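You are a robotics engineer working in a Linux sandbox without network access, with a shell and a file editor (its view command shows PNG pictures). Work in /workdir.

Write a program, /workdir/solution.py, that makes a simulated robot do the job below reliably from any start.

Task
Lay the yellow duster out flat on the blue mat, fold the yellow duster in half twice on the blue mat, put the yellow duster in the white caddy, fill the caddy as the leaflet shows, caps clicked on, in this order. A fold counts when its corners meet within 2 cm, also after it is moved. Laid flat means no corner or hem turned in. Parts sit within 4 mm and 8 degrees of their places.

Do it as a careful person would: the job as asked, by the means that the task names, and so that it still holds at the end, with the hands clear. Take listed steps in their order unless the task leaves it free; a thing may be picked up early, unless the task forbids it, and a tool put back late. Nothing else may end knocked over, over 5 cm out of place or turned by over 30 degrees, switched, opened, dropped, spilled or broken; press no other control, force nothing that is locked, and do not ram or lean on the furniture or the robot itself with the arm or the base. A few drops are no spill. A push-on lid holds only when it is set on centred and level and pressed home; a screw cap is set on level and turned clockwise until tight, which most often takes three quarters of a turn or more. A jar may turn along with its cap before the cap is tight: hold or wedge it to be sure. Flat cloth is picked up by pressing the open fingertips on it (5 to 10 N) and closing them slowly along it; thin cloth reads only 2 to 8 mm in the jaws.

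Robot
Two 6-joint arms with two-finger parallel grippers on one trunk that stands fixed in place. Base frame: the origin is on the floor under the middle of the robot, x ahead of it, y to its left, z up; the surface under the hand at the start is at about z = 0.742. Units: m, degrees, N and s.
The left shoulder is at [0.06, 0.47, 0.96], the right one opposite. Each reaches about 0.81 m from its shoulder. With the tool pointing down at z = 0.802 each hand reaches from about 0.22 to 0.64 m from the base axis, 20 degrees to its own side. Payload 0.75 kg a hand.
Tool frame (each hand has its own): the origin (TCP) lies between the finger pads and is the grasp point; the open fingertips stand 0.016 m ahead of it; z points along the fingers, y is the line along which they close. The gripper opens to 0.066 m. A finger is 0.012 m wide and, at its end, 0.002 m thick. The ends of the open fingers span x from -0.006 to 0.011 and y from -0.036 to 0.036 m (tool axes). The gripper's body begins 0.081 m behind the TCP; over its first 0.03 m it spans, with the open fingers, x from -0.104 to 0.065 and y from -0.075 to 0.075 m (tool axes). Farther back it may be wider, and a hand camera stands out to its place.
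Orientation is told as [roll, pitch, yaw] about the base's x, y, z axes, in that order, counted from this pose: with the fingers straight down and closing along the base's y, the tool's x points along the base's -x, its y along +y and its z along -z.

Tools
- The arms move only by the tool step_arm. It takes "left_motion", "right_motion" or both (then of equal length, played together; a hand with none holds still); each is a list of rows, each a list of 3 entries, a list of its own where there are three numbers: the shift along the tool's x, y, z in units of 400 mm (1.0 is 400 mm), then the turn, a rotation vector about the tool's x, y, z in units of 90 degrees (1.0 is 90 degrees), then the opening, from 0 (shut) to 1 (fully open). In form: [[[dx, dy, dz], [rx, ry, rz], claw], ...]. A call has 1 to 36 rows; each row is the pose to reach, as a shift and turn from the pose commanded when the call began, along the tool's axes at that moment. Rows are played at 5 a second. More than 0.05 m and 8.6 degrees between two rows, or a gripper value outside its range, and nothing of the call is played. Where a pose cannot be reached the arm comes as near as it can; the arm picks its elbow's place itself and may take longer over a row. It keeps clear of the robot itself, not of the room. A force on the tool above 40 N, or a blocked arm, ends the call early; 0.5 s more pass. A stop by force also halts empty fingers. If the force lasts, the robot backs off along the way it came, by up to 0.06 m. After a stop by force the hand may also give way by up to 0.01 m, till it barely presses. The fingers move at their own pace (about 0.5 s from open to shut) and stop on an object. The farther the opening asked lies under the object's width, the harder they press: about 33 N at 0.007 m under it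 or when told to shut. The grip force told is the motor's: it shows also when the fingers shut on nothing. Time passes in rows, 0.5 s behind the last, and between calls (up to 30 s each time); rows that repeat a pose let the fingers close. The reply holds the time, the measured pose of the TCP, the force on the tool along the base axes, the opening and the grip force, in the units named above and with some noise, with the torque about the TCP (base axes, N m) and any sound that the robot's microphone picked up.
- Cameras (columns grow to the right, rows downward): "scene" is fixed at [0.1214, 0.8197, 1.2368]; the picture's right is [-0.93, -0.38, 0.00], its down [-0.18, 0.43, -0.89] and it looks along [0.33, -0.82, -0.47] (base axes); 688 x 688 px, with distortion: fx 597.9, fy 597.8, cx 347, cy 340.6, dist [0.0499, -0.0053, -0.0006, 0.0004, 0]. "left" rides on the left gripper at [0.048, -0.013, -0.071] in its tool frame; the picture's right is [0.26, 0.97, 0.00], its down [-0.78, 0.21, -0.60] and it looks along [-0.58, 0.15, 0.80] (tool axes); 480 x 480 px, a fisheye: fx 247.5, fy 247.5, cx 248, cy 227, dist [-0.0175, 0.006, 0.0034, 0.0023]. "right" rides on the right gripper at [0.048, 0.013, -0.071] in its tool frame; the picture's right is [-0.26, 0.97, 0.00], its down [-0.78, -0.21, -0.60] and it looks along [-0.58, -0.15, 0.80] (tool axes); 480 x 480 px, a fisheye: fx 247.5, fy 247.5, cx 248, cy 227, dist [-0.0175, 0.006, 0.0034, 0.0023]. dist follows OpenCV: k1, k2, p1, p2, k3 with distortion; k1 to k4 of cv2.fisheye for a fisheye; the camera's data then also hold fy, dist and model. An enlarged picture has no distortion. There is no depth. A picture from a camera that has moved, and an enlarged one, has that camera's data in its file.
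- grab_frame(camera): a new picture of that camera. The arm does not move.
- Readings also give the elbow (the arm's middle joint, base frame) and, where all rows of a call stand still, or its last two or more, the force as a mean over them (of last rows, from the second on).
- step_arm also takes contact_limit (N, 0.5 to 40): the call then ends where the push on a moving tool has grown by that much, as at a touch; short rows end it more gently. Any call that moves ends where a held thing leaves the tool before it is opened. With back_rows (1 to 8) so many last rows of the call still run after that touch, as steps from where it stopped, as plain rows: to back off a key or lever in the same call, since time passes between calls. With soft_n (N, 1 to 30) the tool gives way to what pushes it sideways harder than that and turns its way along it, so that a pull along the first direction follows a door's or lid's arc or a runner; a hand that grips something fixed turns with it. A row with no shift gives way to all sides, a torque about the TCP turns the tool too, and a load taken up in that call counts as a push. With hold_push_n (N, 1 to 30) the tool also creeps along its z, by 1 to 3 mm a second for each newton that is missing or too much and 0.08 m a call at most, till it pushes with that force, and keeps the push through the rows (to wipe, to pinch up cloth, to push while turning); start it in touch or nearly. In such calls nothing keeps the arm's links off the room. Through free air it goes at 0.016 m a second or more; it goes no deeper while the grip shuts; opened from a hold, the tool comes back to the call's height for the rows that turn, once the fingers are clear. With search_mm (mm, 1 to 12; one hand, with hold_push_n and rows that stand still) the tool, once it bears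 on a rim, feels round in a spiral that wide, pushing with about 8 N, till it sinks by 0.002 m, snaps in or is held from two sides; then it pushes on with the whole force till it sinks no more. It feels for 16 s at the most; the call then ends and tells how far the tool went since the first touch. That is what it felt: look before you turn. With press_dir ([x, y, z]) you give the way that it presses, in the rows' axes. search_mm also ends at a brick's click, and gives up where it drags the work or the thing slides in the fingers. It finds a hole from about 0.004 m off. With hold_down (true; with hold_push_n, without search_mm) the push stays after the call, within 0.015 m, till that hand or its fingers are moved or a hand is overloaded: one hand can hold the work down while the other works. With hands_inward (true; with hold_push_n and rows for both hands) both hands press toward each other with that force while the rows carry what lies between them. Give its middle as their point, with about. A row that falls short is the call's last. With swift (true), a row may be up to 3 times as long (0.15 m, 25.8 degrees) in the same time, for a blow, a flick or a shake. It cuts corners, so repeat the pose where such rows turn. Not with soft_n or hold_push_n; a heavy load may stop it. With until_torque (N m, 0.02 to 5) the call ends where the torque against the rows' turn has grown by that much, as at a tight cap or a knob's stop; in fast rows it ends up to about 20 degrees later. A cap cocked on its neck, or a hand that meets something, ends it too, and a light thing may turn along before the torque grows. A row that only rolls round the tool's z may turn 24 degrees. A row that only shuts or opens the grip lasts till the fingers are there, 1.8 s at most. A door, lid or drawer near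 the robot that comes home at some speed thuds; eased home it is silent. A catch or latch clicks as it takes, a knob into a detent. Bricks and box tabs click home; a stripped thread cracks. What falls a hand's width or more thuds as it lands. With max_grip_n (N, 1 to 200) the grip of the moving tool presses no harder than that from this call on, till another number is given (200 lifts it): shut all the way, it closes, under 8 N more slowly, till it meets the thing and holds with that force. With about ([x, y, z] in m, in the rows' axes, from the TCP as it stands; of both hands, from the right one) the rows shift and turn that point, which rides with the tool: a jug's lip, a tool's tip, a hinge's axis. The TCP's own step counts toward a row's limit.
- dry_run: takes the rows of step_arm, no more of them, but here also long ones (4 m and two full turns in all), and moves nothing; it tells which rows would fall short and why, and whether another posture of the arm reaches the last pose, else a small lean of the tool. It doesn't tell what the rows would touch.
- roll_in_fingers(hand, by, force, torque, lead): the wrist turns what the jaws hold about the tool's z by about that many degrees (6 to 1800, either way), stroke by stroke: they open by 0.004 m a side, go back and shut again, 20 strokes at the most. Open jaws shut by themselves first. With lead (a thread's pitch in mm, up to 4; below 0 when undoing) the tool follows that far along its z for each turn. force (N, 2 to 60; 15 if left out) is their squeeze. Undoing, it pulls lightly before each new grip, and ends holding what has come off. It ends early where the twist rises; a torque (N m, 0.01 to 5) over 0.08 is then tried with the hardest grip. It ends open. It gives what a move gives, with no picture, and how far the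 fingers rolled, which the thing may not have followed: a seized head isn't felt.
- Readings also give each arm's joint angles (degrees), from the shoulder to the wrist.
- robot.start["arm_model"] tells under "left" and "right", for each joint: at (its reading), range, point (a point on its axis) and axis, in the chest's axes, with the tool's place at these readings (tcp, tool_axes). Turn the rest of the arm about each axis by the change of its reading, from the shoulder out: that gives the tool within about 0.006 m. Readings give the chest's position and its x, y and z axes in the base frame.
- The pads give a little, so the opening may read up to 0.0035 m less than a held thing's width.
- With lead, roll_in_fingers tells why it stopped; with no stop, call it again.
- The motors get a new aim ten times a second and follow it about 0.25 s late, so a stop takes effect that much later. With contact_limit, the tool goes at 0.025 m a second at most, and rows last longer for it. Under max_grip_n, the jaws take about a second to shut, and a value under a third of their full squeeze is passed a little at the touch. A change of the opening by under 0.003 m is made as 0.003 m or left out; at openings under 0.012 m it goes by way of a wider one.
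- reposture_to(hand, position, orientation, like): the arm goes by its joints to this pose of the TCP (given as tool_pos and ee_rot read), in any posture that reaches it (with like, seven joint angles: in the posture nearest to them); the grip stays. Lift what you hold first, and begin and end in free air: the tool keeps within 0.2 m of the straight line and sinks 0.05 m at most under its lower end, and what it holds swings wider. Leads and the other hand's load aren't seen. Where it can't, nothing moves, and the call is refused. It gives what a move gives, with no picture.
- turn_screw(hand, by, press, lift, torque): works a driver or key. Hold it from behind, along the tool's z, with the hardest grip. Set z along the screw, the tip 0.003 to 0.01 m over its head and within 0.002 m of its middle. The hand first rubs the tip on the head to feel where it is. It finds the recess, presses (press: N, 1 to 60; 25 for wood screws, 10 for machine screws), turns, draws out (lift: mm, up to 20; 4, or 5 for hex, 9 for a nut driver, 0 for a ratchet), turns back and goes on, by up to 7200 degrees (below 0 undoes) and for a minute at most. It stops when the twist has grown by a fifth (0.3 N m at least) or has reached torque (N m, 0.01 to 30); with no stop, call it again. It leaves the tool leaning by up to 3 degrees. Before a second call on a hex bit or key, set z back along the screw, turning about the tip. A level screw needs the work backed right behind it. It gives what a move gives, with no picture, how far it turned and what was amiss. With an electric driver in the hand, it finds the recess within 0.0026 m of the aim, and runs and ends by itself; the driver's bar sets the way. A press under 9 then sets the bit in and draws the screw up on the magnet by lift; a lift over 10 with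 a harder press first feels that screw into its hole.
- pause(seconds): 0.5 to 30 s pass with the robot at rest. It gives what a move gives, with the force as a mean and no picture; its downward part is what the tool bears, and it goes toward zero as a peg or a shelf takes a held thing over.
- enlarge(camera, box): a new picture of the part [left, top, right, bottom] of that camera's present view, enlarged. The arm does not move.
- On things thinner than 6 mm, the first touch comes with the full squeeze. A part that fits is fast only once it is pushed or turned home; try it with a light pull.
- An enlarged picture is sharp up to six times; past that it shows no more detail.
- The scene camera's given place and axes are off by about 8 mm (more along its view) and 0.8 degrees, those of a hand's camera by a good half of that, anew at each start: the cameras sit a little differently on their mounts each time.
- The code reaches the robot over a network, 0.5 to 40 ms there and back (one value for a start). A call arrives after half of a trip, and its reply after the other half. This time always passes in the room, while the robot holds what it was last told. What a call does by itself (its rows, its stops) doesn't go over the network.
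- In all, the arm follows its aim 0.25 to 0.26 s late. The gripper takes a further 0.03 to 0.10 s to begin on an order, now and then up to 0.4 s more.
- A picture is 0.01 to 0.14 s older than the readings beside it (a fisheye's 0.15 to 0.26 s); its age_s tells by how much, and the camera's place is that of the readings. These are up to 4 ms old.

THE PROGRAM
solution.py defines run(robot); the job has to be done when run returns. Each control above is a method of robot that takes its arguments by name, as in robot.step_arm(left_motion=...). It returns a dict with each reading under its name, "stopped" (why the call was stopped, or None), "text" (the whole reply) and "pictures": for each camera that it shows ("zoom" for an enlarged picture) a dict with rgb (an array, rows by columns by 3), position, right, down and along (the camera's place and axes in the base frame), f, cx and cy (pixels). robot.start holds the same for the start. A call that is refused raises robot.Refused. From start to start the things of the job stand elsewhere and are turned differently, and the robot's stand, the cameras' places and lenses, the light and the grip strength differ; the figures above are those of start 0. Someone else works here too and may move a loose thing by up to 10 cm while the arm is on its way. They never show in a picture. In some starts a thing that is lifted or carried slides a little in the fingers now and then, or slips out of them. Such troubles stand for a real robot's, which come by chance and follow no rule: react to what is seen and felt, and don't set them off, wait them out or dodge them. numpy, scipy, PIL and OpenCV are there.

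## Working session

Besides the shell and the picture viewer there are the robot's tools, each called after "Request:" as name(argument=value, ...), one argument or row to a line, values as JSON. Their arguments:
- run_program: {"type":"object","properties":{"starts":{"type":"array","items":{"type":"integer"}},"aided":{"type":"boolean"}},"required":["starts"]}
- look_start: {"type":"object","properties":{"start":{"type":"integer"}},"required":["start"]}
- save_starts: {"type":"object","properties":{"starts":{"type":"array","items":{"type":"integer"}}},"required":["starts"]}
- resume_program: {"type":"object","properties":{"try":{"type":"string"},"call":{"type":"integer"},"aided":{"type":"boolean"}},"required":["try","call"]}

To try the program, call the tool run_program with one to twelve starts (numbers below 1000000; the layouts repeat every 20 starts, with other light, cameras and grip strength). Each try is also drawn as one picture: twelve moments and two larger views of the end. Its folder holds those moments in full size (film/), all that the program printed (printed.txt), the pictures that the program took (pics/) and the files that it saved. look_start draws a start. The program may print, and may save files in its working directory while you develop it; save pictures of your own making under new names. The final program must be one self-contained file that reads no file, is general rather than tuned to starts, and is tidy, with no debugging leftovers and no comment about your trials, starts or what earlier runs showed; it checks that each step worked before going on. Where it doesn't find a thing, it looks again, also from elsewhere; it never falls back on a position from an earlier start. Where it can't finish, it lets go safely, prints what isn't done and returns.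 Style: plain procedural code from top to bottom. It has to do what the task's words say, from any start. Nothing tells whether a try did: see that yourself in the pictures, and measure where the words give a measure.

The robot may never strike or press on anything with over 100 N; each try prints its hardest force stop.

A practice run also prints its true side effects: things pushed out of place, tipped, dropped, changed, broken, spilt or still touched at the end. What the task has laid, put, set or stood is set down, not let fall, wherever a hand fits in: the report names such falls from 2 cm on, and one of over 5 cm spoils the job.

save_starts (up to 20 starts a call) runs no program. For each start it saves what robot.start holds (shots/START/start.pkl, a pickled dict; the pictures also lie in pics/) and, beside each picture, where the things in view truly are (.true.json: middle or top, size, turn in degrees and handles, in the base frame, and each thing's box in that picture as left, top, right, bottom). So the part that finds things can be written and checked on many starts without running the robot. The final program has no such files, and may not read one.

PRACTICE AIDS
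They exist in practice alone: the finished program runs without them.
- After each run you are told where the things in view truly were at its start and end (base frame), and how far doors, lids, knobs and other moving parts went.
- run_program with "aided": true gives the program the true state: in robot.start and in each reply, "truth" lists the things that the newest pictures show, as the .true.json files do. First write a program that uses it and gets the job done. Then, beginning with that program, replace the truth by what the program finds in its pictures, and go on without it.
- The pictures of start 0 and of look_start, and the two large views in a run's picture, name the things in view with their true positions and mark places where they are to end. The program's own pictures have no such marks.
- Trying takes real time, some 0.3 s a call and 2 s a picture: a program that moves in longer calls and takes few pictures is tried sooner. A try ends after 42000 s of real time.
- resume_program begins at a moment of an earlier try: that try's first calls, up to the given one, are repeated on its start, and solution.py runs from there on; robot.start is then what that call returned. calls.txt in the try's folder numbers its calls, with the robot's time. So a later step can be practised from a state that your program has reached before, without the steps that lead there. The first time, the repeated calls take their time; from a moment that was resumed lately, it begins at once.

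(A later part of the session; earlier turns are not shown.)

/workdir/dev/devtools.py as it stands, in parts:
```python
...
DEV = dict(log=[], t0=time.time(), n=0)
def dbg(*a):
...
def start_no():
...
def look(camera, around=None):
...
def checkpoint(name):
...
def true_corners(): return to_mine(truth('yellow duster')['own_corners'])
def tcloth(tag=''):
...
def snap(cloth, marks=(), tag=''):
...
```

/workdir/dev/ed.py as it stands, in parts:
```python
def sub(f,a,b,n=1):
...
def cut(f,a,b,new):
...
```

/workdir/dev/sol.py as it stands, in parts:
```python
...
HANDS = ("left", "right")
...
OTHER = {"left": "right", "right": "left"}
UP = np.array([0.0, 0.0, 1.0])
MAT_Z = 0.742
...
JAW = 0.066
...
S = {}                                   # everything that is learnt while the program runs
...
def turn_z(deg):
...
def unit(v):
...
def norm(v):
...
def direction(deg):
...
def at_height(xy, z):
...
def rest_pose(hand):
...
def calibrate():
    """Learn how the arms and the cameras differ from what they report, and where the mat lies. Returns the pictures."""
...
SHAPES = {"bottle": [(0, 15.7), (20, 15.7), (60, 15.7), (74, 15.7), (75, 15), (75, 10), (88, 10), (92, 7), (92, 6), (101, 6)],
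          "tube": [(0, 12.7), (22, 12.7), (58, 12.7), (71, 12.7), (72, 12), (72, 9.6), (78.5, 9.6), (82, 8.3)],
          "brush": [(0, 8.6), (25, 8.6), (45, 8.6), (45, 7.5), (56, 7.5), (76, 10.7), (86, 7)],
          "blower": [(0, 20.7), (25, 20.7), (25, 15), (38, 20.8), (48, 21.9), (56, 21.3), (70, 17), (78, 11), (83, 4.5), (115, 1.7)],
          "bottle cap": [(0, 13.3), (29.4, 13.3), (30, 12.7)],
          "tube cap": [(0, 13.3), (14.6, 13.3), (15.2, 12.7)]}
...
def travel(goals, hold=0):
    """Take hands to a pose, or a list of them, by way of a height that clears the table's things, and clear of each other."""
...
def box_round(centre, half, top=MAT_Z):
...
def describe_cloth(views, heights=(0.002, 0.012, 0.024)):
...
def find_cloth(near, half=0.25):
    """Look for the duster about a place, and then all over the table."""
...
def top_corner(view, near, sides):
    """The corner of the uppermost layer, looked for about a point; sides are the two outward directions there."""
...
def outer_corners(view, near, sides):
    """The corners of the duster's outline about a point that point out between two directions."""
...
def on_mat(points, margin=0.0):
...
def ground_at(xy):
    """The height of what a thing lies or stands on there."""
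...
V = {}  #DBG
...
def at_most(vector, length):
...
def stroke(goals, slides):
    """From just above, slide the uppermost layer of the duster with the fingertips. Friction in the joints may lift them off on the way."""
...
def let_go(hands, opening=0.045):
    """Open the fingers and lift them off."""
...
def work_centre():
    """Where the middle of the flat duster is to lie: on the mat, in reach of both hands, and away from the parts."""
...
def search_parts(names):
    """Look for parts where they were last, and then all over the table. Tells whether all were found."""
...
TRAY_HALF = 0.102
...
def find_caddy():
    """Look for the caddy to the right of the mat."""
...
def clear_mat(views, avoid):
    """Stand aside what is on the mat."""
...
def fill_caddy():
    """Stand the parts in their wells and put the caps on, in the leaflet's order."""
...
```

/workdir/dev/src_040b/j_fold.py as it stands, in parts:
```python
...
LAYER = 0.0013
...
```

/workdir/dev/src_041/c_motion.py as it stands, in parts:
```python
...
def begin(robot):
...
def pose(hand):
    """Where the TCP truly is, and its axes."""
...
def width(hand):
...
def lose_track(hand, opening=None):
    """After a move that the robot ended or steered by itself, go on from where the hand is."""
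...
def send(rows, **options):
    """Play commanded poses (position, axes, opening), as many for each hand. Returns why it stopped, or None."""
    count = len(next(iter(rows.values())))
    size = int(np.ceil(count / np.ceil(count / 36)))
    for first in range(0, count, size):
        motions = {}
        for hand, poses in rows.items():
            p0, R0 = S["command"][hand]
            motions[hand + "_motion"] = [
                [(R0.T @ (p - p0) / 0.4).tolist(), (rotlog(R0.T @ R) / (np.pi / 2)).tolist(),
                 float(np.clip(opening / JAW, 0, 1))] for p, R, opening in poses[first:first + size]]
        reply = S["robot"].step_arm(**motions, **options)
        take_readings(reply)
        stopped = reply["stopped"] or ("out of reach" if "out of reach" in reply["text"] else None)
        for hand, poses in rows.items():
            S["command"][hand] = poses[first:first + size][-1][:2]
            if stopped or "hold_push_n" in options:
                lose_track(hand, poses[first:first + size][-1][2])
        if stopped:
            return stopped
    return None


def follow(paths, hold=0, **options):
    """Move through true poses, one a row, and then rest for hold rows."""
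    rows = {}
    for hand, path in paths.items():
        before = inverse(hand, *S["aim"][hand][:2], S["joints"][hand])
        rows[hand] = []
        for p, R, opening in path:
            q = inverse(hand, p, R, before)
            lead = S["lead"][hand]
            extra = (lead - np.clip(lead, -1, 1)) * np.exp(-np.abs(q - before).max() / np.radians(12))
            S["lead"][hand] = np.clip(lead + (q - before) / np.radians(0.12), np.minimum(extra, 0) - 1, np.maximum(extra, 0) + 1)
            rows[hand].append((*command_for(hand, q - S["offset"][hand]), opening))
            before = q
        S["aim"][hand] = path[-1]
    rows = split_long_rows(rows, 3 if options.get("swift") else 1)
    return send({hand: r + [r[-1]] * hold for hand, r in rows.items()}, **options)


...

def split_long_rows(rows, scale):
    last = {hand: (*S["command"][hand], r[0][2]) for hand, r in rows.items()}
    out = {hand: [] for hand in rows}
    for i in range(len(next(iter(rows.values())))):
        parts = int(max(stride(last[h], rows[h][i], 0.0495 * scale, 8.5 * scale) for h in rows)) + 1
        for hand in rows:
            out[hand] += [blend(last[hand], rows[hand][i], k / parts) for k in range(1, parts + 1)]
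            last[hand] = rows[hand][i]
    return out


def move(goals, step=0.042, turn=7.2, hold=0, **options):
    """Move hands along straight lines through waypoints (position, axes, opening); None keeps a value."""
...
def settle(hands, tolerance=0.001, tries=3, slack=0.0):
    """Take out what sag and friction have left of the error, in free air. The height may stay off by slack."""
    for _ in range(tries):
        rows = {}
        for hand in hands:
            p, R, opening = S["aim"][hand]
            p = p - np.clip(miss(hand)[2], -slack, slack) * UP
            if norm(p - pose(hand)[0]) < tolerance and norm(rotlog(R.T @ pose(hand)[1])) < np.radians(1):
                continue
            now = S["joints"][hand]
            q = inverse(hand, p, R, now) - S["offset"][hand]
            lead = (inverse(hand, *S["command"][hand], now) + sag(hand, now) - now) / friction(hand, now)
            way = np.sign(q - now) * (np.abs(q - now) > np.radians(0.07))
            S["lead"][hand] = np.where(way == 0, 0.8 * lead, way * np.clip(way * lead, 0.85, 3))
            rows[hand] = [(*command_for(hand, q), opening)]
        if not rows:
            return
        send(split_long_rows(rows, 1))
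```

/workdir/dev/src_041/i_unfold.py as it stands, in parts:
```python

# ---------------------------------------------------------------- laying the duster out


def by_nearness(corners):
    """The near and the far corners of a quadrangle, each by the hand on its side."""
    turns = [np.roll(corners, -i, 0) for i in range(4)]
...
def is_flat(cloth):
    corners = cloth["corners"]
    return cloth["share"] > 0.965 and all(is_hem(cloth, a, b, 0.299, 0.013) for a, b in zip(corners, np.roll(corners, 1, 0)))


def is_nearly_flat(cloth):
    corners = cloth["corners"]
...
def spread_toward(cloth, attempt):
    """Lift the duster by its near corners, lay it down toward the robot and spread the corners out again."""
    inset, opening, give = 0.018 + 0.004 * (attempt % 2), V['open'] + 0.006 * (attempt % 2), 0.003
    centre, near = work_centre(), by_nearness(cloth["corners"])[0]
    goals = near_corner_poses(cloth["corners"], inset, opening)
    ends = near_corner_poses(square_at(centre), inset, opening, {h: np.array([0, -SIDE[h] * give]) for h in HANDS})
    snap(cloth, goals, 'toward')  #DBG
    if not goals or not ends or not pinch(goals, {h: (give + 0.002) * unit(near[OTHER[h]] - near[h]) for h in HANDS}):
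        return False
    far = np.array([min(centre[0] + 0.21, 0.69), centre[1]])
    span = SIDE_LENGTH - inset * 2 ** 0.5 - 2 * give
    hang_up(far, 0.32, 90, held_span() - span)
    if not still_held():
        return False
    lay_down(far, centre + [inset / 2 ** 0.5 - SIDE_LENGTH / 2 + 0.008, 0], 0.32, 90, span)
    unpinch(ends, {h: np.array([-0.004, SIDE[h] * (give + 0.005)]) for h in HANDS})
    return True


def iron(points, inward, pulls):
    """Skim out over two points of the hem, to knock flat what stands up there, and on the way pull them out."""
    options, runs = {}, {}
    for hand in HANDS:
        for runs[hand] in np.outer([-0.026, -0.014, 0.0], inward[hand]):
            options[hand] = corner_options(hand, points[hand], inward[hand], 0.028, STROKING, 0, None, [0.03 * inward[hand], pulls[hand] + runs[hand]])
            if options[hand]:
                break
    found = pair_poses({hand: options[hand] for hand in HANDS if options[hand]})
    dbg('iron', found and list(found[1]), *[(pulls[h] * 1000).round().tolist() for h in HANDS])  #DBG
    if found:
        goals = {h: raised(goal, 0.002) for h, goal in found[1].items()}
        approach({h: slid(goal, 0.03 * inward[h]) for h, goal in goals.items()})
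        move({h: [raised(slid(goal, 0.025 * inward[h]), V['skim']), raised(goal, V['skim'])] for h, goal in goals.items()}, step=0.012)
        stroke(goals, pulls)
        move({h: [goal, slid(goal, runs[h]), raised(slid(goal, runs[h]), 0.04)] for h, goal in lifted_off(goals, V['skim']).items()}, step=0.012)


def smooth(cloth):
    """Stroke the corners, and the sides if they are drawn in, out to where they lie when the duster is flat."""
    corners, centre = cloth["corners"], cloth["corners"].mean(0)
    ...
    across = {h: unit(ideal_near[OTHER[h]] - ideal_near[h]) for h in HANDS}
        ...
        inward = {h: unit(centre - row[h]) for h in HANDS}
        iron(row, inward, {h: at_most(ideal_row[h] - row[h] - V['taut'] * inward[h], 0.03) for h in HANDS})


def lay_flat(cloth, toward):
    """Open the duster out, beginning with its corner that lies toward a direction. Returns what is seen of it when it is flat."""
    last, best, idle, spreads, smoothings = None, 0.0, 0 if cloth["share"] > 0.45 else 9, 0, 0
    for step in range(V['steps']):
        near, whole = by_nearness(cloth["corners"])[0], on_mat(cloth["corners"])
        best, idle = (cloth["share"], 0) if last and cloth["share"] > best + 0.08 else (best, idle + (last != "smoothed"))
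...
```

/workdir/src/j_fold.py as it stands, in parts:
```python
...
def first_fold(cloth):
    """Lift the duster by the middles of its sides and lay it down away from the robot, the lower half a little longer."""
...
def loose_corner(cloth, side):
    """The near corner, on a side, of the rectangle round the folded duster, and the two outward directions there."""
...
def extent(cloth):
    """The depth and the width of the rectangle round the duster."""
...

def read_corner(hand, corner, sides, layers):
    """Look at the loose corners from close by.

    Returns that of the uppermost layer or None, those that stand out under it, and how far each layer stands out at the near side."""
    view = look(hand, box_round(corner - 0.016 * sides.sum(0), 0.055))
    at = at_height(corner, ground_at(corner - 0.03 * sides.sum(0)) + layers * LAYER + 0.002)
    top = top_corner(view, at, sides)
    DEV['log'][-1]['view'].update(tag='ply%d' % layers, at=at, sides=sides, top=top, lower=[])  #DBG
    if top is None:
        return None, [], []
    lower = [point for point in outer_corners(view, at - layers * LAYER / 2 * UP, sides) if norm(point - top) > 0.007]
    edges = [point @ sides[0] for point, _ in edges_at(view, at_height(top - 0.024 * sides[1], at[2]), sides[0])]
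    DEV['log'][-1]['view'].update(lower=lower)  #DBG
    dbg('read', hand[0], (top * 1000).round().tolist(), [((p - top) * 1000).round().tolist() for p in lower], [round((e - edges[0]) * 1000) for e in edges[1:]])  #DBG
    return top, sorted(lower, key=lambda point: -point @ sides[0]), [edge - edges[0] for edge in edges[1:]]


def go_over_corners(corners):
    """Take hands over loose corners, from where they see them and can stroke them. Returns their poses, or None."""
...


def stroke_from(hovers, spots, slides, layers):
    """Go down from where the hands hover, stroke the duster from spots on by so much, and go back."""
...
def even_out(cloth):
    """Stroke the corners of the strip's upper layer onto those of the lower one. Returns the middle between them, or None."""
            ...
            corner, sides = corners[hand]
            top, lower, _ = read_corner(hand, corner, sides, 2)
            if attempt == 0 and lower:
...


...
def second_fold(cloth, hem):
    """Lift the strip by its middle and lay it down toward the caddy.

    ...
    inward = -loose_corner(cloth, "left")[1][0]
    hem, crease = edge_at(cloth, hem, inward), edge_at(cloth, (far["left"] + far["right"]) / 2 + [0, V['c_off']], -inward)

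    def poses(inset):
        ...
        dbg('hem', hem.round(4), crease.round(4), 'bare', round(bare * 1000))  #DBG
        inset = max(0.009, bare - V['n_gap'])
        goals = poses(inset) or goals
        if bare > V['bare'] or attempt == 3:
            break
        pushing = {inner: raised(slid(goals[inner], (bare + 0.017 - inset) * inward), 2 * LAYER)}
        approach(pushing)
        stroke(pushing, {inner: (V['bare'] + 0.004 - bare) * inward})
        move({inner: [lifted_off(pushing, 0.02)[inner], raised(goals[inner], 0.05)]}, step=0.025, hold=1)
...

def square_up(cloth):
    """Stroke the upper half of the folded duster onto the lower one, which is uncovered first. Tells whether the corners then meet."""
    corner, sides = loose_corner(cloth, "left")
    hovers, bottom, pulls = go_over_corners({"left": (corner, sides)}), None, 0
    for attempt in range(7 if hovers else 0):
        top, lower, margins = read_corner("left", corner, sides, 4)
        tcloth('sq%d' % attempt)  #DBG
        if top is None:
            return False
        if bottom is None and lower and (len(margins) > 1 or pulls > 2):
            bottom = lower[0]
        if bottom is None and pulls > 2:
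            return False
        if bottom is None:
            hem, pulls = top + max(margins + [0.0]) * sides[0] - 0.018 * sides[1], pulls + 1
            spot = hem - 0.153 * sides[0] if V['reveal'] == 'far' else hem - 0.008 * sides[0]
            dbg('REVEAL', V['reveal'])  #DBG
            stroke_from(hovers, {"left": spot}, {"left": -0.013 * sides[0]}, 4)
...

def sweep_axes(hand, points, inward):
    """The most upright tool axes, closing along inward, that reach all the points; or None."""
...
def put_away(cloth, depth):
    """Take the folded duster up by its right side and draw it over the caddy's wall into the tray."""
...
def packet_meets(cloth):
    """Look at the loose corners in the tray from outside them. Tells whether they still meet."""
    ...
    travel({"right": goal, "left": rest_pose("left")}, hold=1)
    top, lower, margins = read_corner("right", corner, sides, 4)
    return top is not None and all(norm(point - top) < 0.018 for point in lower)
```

```bash
cd /workdir && cp -r src dev/src_043 && cat dev/e11.py && PYTHONPATH=dev python3 - <<'E'
from ed import *
sub('src/c_motion.py','''                lose_track(hand, poses[first:first + size][-1][2])
        if stopped:
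''','''                lose_track(hand, poses[first:first + size][-1][2])
        if reply["stopped"] and len(rows) == 1:
            lose_track(OTHER[next(iter(rows))])       # a stop also resets the command of the hand that holds still
        if stopped:
''')
sub('src/c_motion.py','if stopped or "hold_push_n" in options:','if stopped:')
sub('src/c_motion.py','rows = split_long_rows(rows, 3 if options.get("swift") else 1)','rows = split_long_rows(rows)')
sub('src/c_motion.py','def split_long_rows(rows, scale):','def split_long_rows(rows):')
sub('src/c_motion.py','0.0495 * scale, 8.5 * scale','0.0495, 8.5')
sub('src/c_motion.py','send(split_long_rows(rows, 1))','send(split_long_rows(rows))')
sub('src/i_unfold.py',"V['open'] + 0.006","0.032 + 0.006")
sub('src/i_unfold.py',"V['skim']","0.004",0)
sub('src/i_unfold.py',"V['taut']","0.004")
sub('src/i_unfold.py',"""    last, best, idle, spreads, smoothings = None, 0.0, 0 if cloth["share"] > 0.45 else 9, 0, 0
    for step in range(V['steps']):
""","""    last, best, idle, spreads, smoothings = None, 0.0, 0 if cloth["share"] > 0.45 else 9, 0, 0
    for step in range(100):
""")
sub('src/i_unfold.py',"""            return cloth
        if smoothings <""","""            return cloth
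        if S["reply"]["t"] > PATIENCE:
            break
        if smoothings <""")
sub('src/i_unfold.py',"""laying the duster out

""","""laying the duster out

PATIENCE = 3600                          # after so many seconds the duster is not opened out any more

""")
sub('src/j_fold.py',"+ [0, V['c_off']]","+ [0, 0.0035]")
cut('src/j_fold.py','def read_corner(','def go_over_corners(','''def read_corner(hand, corner, sides, layers):
    """Look at the loose corners from close by. Returns that of the uppermost layer or None, and those that stand out under it."""
    for near in (corner, corner - 0.025 * sides[0]):
        view = look(hand, box_round(near - 0.016 * sides.sum(0), 0.055))
        at = at_height(near, ground_at(near - 0.03 * sides.sum(0)) + layers * LAYER + 0.002)
        top = top_corner(view, at, sides)
        DEV['log'][-1]['view'].update(tag='ply%d' % layers, at=at, sides=sides, top=top, lower=[])  #DBG
        if top is not None:
            lower = [point for point in outer_corners(view, at - layers * LAYER / 2 * UP, sides) if norm(point - top) > 0.007]
            DEV['log'][-1]['view'].update(lower=lower)  #DBG
            dbg('read', hand[0], (top * 1000).round().tolist(), [((p - top) * 1000).round().tolist() for p in lower])  #DBG
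            return top, sorted(lower, key=lambda point: -point @ sides[0])
    return None, []


''')
sub('src/j_fold.py','top, lower, _ = read_corner(hand, corner, sides, 2)','top, lower = read_corner(hand, corner, sides, 2)')
sub('src/j_fold.py',"""        inset = max(0.009, bare - V['n_gap'])
        goals = poses(inset) or goals
        if bare > V['bare'] or attempt == 3:
            break
""","""        inset = max(0.009, bare + V['n_in'])
        goals = poses(inset) or goals
        lack = 0.0075 - bare
        if abs(lack) < 0.0021 or attempt == 3:
            break
""")
sub('src/j_fold.py',"stroke(pushing, {inner: (V['bare'] + 0.004 - bare) * inward})","stroke(pushing, {inner: (lack + 0.0025 * np.sign(lack)) * inward})")
cut('src/j_fold.py','def square_up(','def sweep_axes(','''def square_up(cloth):
    """Stroke the uppermost of the four corners toward the others if it lies too far from them. Tells whether they then meet."""
    corner, sides = loose_corner(cloth, "left")
    hovers = go_over_corners({"left": (corner, sides)})
    for attempt in range(4 if hovers else 0):
        top, lower = read_corner("left", corner, sides, 4)
        tcloth('sq%d' % attempt)  #DBG
        if top is None:
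            return False
        slide = max([point - top for point in lower] + [np.zeros(2)], key=norm)
        if norm(slide) < (0.011 if attempt else 0.0165):
            return True
        stroke_from(hovers, {"left": top - 0.016 * sides.sum(0)}, {"left": at_most(slide - 0.003 * unit(slide), 0.04)}, 4)
    return False


''')
sub('src/j_fold.py','''    top, lower, margins = read_corner("right", corner, sides, 4)
    return top is not None and all(norm(point - top) < 0.018 for point in lower)
''','''    top, lower = read_corner("right", corner, sides, 4)
    return top is not None and all(norm(point - top) < 0.017 for point in lower)


def measures(cloth, least, most):
    """Tells whether the duster's depth and width lie between two pairs of values. A layer that is off, seen or not, changes them."""
    dbg('SIZE', [round(x * 1000) for x in extent(cloth)], round(cloth['share'], 3))  #DBG
    return np.all(np.less(least, extent(cloth)) & np.less(extent(cloth), most))


def fold_twice(cloth):
    """Fold the flat duster in half, and in half again. Returns what is then seen of it, and whether its corners meet."""
    mark('FLAT', cloth)  #DBG
    folded, cloth = first_fold(cloth), find_cloth(work_centre())
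    mark('FOLD1', cloth)  #DBG
    if not folded or not measures(cloth, (0.169, 0.3), (0.205, 0.34)):
        return cloth, False
    hem, cloth = even_out(cloth), find_cloth(work_centre())
    mark('ALIGNED', cloth)  #DBG
    for _ in range(2):
        if hem is None or not measures(cloth, (0.156, 0.3), (0.169, 0.335)):
            return cloth, False
        folded, cloth = second_fold(cloth, hem), find_cloth(work_centre())
        mark('FOLD2', cloth)  #DBG
        if folded:
            break
    if not folded or not measures(cloth, (0.154, 0.154), (0.1715, 0.172)):
        return cloth, False
    square, cloth = square_up(cloth), find_cloth(cloth["centre"])
    mark('EVEN2', cloth)  #DBG
    return cloth, square and measures(cloth, (0.154, 0.154), (0.169, 0.171))


def into_tray(cloth):
    """Put the folded duster in the caddy. Returns what is then seen of it, and whether it lies in the tray with its corners together."""
    find_caddy()
    for depth in (0.022, 0.027, 0.032):
        carried = put_away(cloth, depth)
        cloth = find_cloth(S["caddy"][:2] if carried else cloth["centre"], 0.2)
        mark('TRAY' if carried else 'NOPUT', cloth)  #DBG
        if not measures(cloth, (0.154, 0.154), (0.1705, 0.172)):
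            break
        reach = np.abs((cloth["outline"] - S["caddy"][:2]) @ turn_z(S["caddy"][2])[:2, :2]).max()
        dbg('reach', round(reach * 1000))  #DBG
        if reach < TRAY_HALF + 0.004:
            return cloth, packet_meets(cloth)
        if not on_mat(cloth["corners"]):
            break
    return cloth, False


def stow_duster(cloth):
    """Lay the duster out, fold it and put it in the caddy. Where a check fails, open it out again and begin anew."""
    toward, done = unit([1, -0.35]), False
    while not done:
        cloth, done = fold_twice(lay_flat(cloth, toward))
        if done:
            cloth, done = into_tray(cloth)
        toward = direction(135 if cloth["share"] < 0.4 else 180)
        dbg('VERDICT', done)  #DBG
''')
E
cat > src/m_main.py <<'E'


# ---------------------------------------------------------------- the job


def withdraw():
    """Set down what a hand may still hold, and take both hands clear."""
    for hand in HANDS:
        if S["aim"][hand][2] == 0 and width(hand) > 0.0008:
            move({hand: (at_height(pose(hand)[0], MAT_Z + 0.015),)}, step=0.01, contact_limit=10)
            let_go([hand], JAW)
    travel({hand: rest_pose(hand) for hand in HANDS})


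def run(robot):
    begin(robot)
    try:
        views = calibrate()
        heap = describe_cloth(views) or find_cloth(S["mat"][:2])
        find_caddy()
        search_parts(list(SHAPES))
        clear_mat(views, heap["centre"])
        stow_duster(find_cloth(heap["centre"]))
        S["duster stowed"] = True
        checkpoint('duster')  #DBG
        find_caddy()
        fill_caddy()
        print("The folded duster and the kit are in the caddy.")
    except (GiveUp, robot.Refused) as trouble:
        left = ["duster"] * ("duster stowed" not in S) + [name for name in SHAPES if name not in S["stowed"]]
        print("Stopped: %s. Not in place: %s." % (trouble, ", ".join(left)))
    withdraw()
    mark('END')  #DBG
E
cat >> dev/devtools.py <<'E'
def mark(tag, cloth=None):
    if 'yellow duster' in DEV.get('truth', {}):
        if tag == 'FLAT':
            C = true_corners(); o = np.argsort(C[:, 0])
            T = sorted(o[:2], key=lambda i: -C[i, 1]); B = sorted(o[2:], key=lambda i: -C[i, 1])
            DEV['round'] = DEV.get('round', -1) + 1
            V.update(round_variant(DEV['round']))
            dbg('ROUND', DEV['round'], round_variant(DEV['round'])); dbg('ORDER', [int(i) for i in (T[1], B[1], B[0], T[0])])
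        tcloth(tag)
    if cloth is not None:
        checkpoint('%s%d' % (tag, DEV.get('round', 0)))
        if tag != 'FLAT': snap(cloth, (), tag)
def round_variant(r): return {}
E
cat > dev/e17.py <<'E'
job = run
def round_variant(r): return dict(n_in=[0.0005, 0.0035][(start_no() // 20 + r) % 2])
def body(robot):
    global PATIENCE
    PATIENCE = 760
    job(robot)
E
python3 build.py dev/e17.py && grep -n "V\[" src/*.py; cat dev/m17.py | head -60
```

```text
def body(robot):
    k=start_no()//20%12
    V.update(steps=12,unp=[4,4,0][k%3],give=[0.008,0.003][k//3%2],inset=0.018,open=0.032,mid=[0.044,0.032][k%2],mid_in=0.013,
             c_in=0.022,c_open=0.034,back=[0.033,0.026][k//2%2],m_in=0.014,m_open=0.04,inset3=0.025,open3=0.06,put=['stack','closed'][k//6],put_unp=k%2)
    begin(robot); views=calibrate(); dbg(V)
    heap=describe_cloth(views)
    find_caddy(); search_parts(list(SHAPES)); clear_mat(views,heap['centre'])
    cloth=lay_flat(find_cloth(heap['centre']),unit([1,-0.35])); checkpoint('flat'); tcloth('FLAT')
    loose=OTHER[closed_side()]
    for _ in range(2):
        ok=first_fold(cloth); cloth=find_cloth(work_centre())
        if ok: break
    tcloth('FOLD1'); checkpoint('f1')
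    near,far=by_nearness(cloth['corners'])
    for row,other in ((near,far),(far,near)):
        v=close_look(loose,row[loose],unit(unit(other[loose]-row[loose])+unit(row[closed_side()]-row[loose]))); dbg('close',v is not None)
    if cloth['share']>0.6: return
    ok=second_fold(cloth); cloth=find_cloth(work_centre()); tcloth('FOLD2'); checkpoint('f2')
    at=by_nearness(cloth['corners'])[0][loose]; close_look(loose,at,unit(cloth['centre']-at))
    if cloth['share']>0.33: snap(cloth,(),'bad'); return
    put_away(cloth)
    cloth=survey(S['caddy'][:2]); tcloth('TRAY'); snap(cloth,(),'tray'); checkpoint('tray')
    at=by_nearness(cloth['corners'])[0]['right']; close_look('right',at,unit(cloth['centre']-at))
src/j_fold.py:87:        DEV['log'][-1]['view'].update(tag='ply%d' % layers, at=at, sides=sides, top=top, lower=[])  #DBG
src/j_fold.py:90:            DEV['log'][-1]['view'].update(lower=lower)  #DBG
src/j_fold.py:150:    DEV['log'][-1]['view'].update(tag='hem', at=at_height(hem, MAT_Z), sides=np.array([-inward, direction(angle_of(inward) + 90)]), top=edges[0][0] if edges else None, lower=[hem])  #DBG
src/j_fold.py:176:        inset = max(0.009, bare + V['n_in'])
import sys; sys.path.insert(0,'/workdir/dev')
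from mock import *
V.update(steps=16, open=0.032, skim=0.004, taut=0.004, peek=0, c_off=.009, reveal='far', bare=.009, n_gap=.001, depth=.02, over=.004)
def R(c,a,b): r=rect(c,a,b); r['box']=r['corners']; return r
for n,k in enumerate(map(int,sys.argv[1:])):
    mock(k); m=S['mat'][:2]; print('LAYOUT',k,m); c=work_centre(); sq=R(c,.155,.155)
    sol.peek=lambda h,tag,*a: None; sol.look=lambda *a:None; DEV['log']=[dict(view={})]
    od=sol.dbg; sol.dbg=lambda *a: OUT.append(str(a[:3])) if a[0] in('unreached',) or a[0]=='iron' and len(a[1] or ())<2 else od(*a)
    step('fold1',first_fold,sq); e=(grip_of('left')[0]+grip_of('right')[0])/2
    st=R(e-[.075,0],.086,.156); cnt={}
    def rc(hand,corner,sides,layers):
        cnt[hand]=cnt.get(hand,0)+1
        if layers==4: return corner-(.02*sides[0] if cnt[hand]<3 else -.004*sides[1]),[corner],[.01]*min(2,cnt[hand])
        return (corner-(.03*sides[0] if cnt[hand]%3==1 else [0,.005])), [corner], []
    sol.read_corner=rc
    step('even',lambda:even_out(st) is not None)
    st=R(e-[.082,0],.079,.156); hs=[0,.012]; sol.hem_at=lambda v,near,i:(near,hs.pop(0))
    step('fold2',second_fold,st,e-[.16,0]); e=(grip_of('left')[0]+grip_of('right')[0])/2; print('    end',e.round(3))
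    pk=R(e+[0,.07],.078,.078); cnt.clear()
    step('square',square_up,pk)
    step('away',put_away,pk,.02); cnt.clear()
    step('meets',packet_meets,R(S['caddy'][:2],.078,.078)); print('   yaw',round(yaw_of(S['aim']['right'][1])))
```

```bash
cd /workdir && cat > dev/lint.py <<'E'
import sys,ast,builtins,symtable,re
src=open(sys.argv[1]).read(); top=symtable.symtable(src,'x','exec')
defined={s.get_name() for s in top.get_symbols() if s.is_assigned() or s.is_imported() or s.is_namespace()}
used=set()
def walk(t):
    for s in t.get_symbols():
        if s.is_referenced() and (s.is_global() or t is top):
            used.add(s.get_name())
            if s.get_name() not in defined and not hasattr(builtins,s.get_name()): print('undefined',s.get_name(),'in',t.get_name())
        if len(sys.argv)>2 and t is not top and s.is_local() and not s.is_referenced() and s.get_name() not in('_','.0') and not any(s.get_name() in [x.get_name() for x in c.get_symbols()] for c in t.get_children()): print('unused local',s.get_name(),'in',t.get_name())
    for c in t.get_children(): walk(c)
walk(top)
if len(sys.argv)>2: print('unused',sorted(defined-used))
E
python3 dev/lint.py solution.py
```

```text
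(no output)
```

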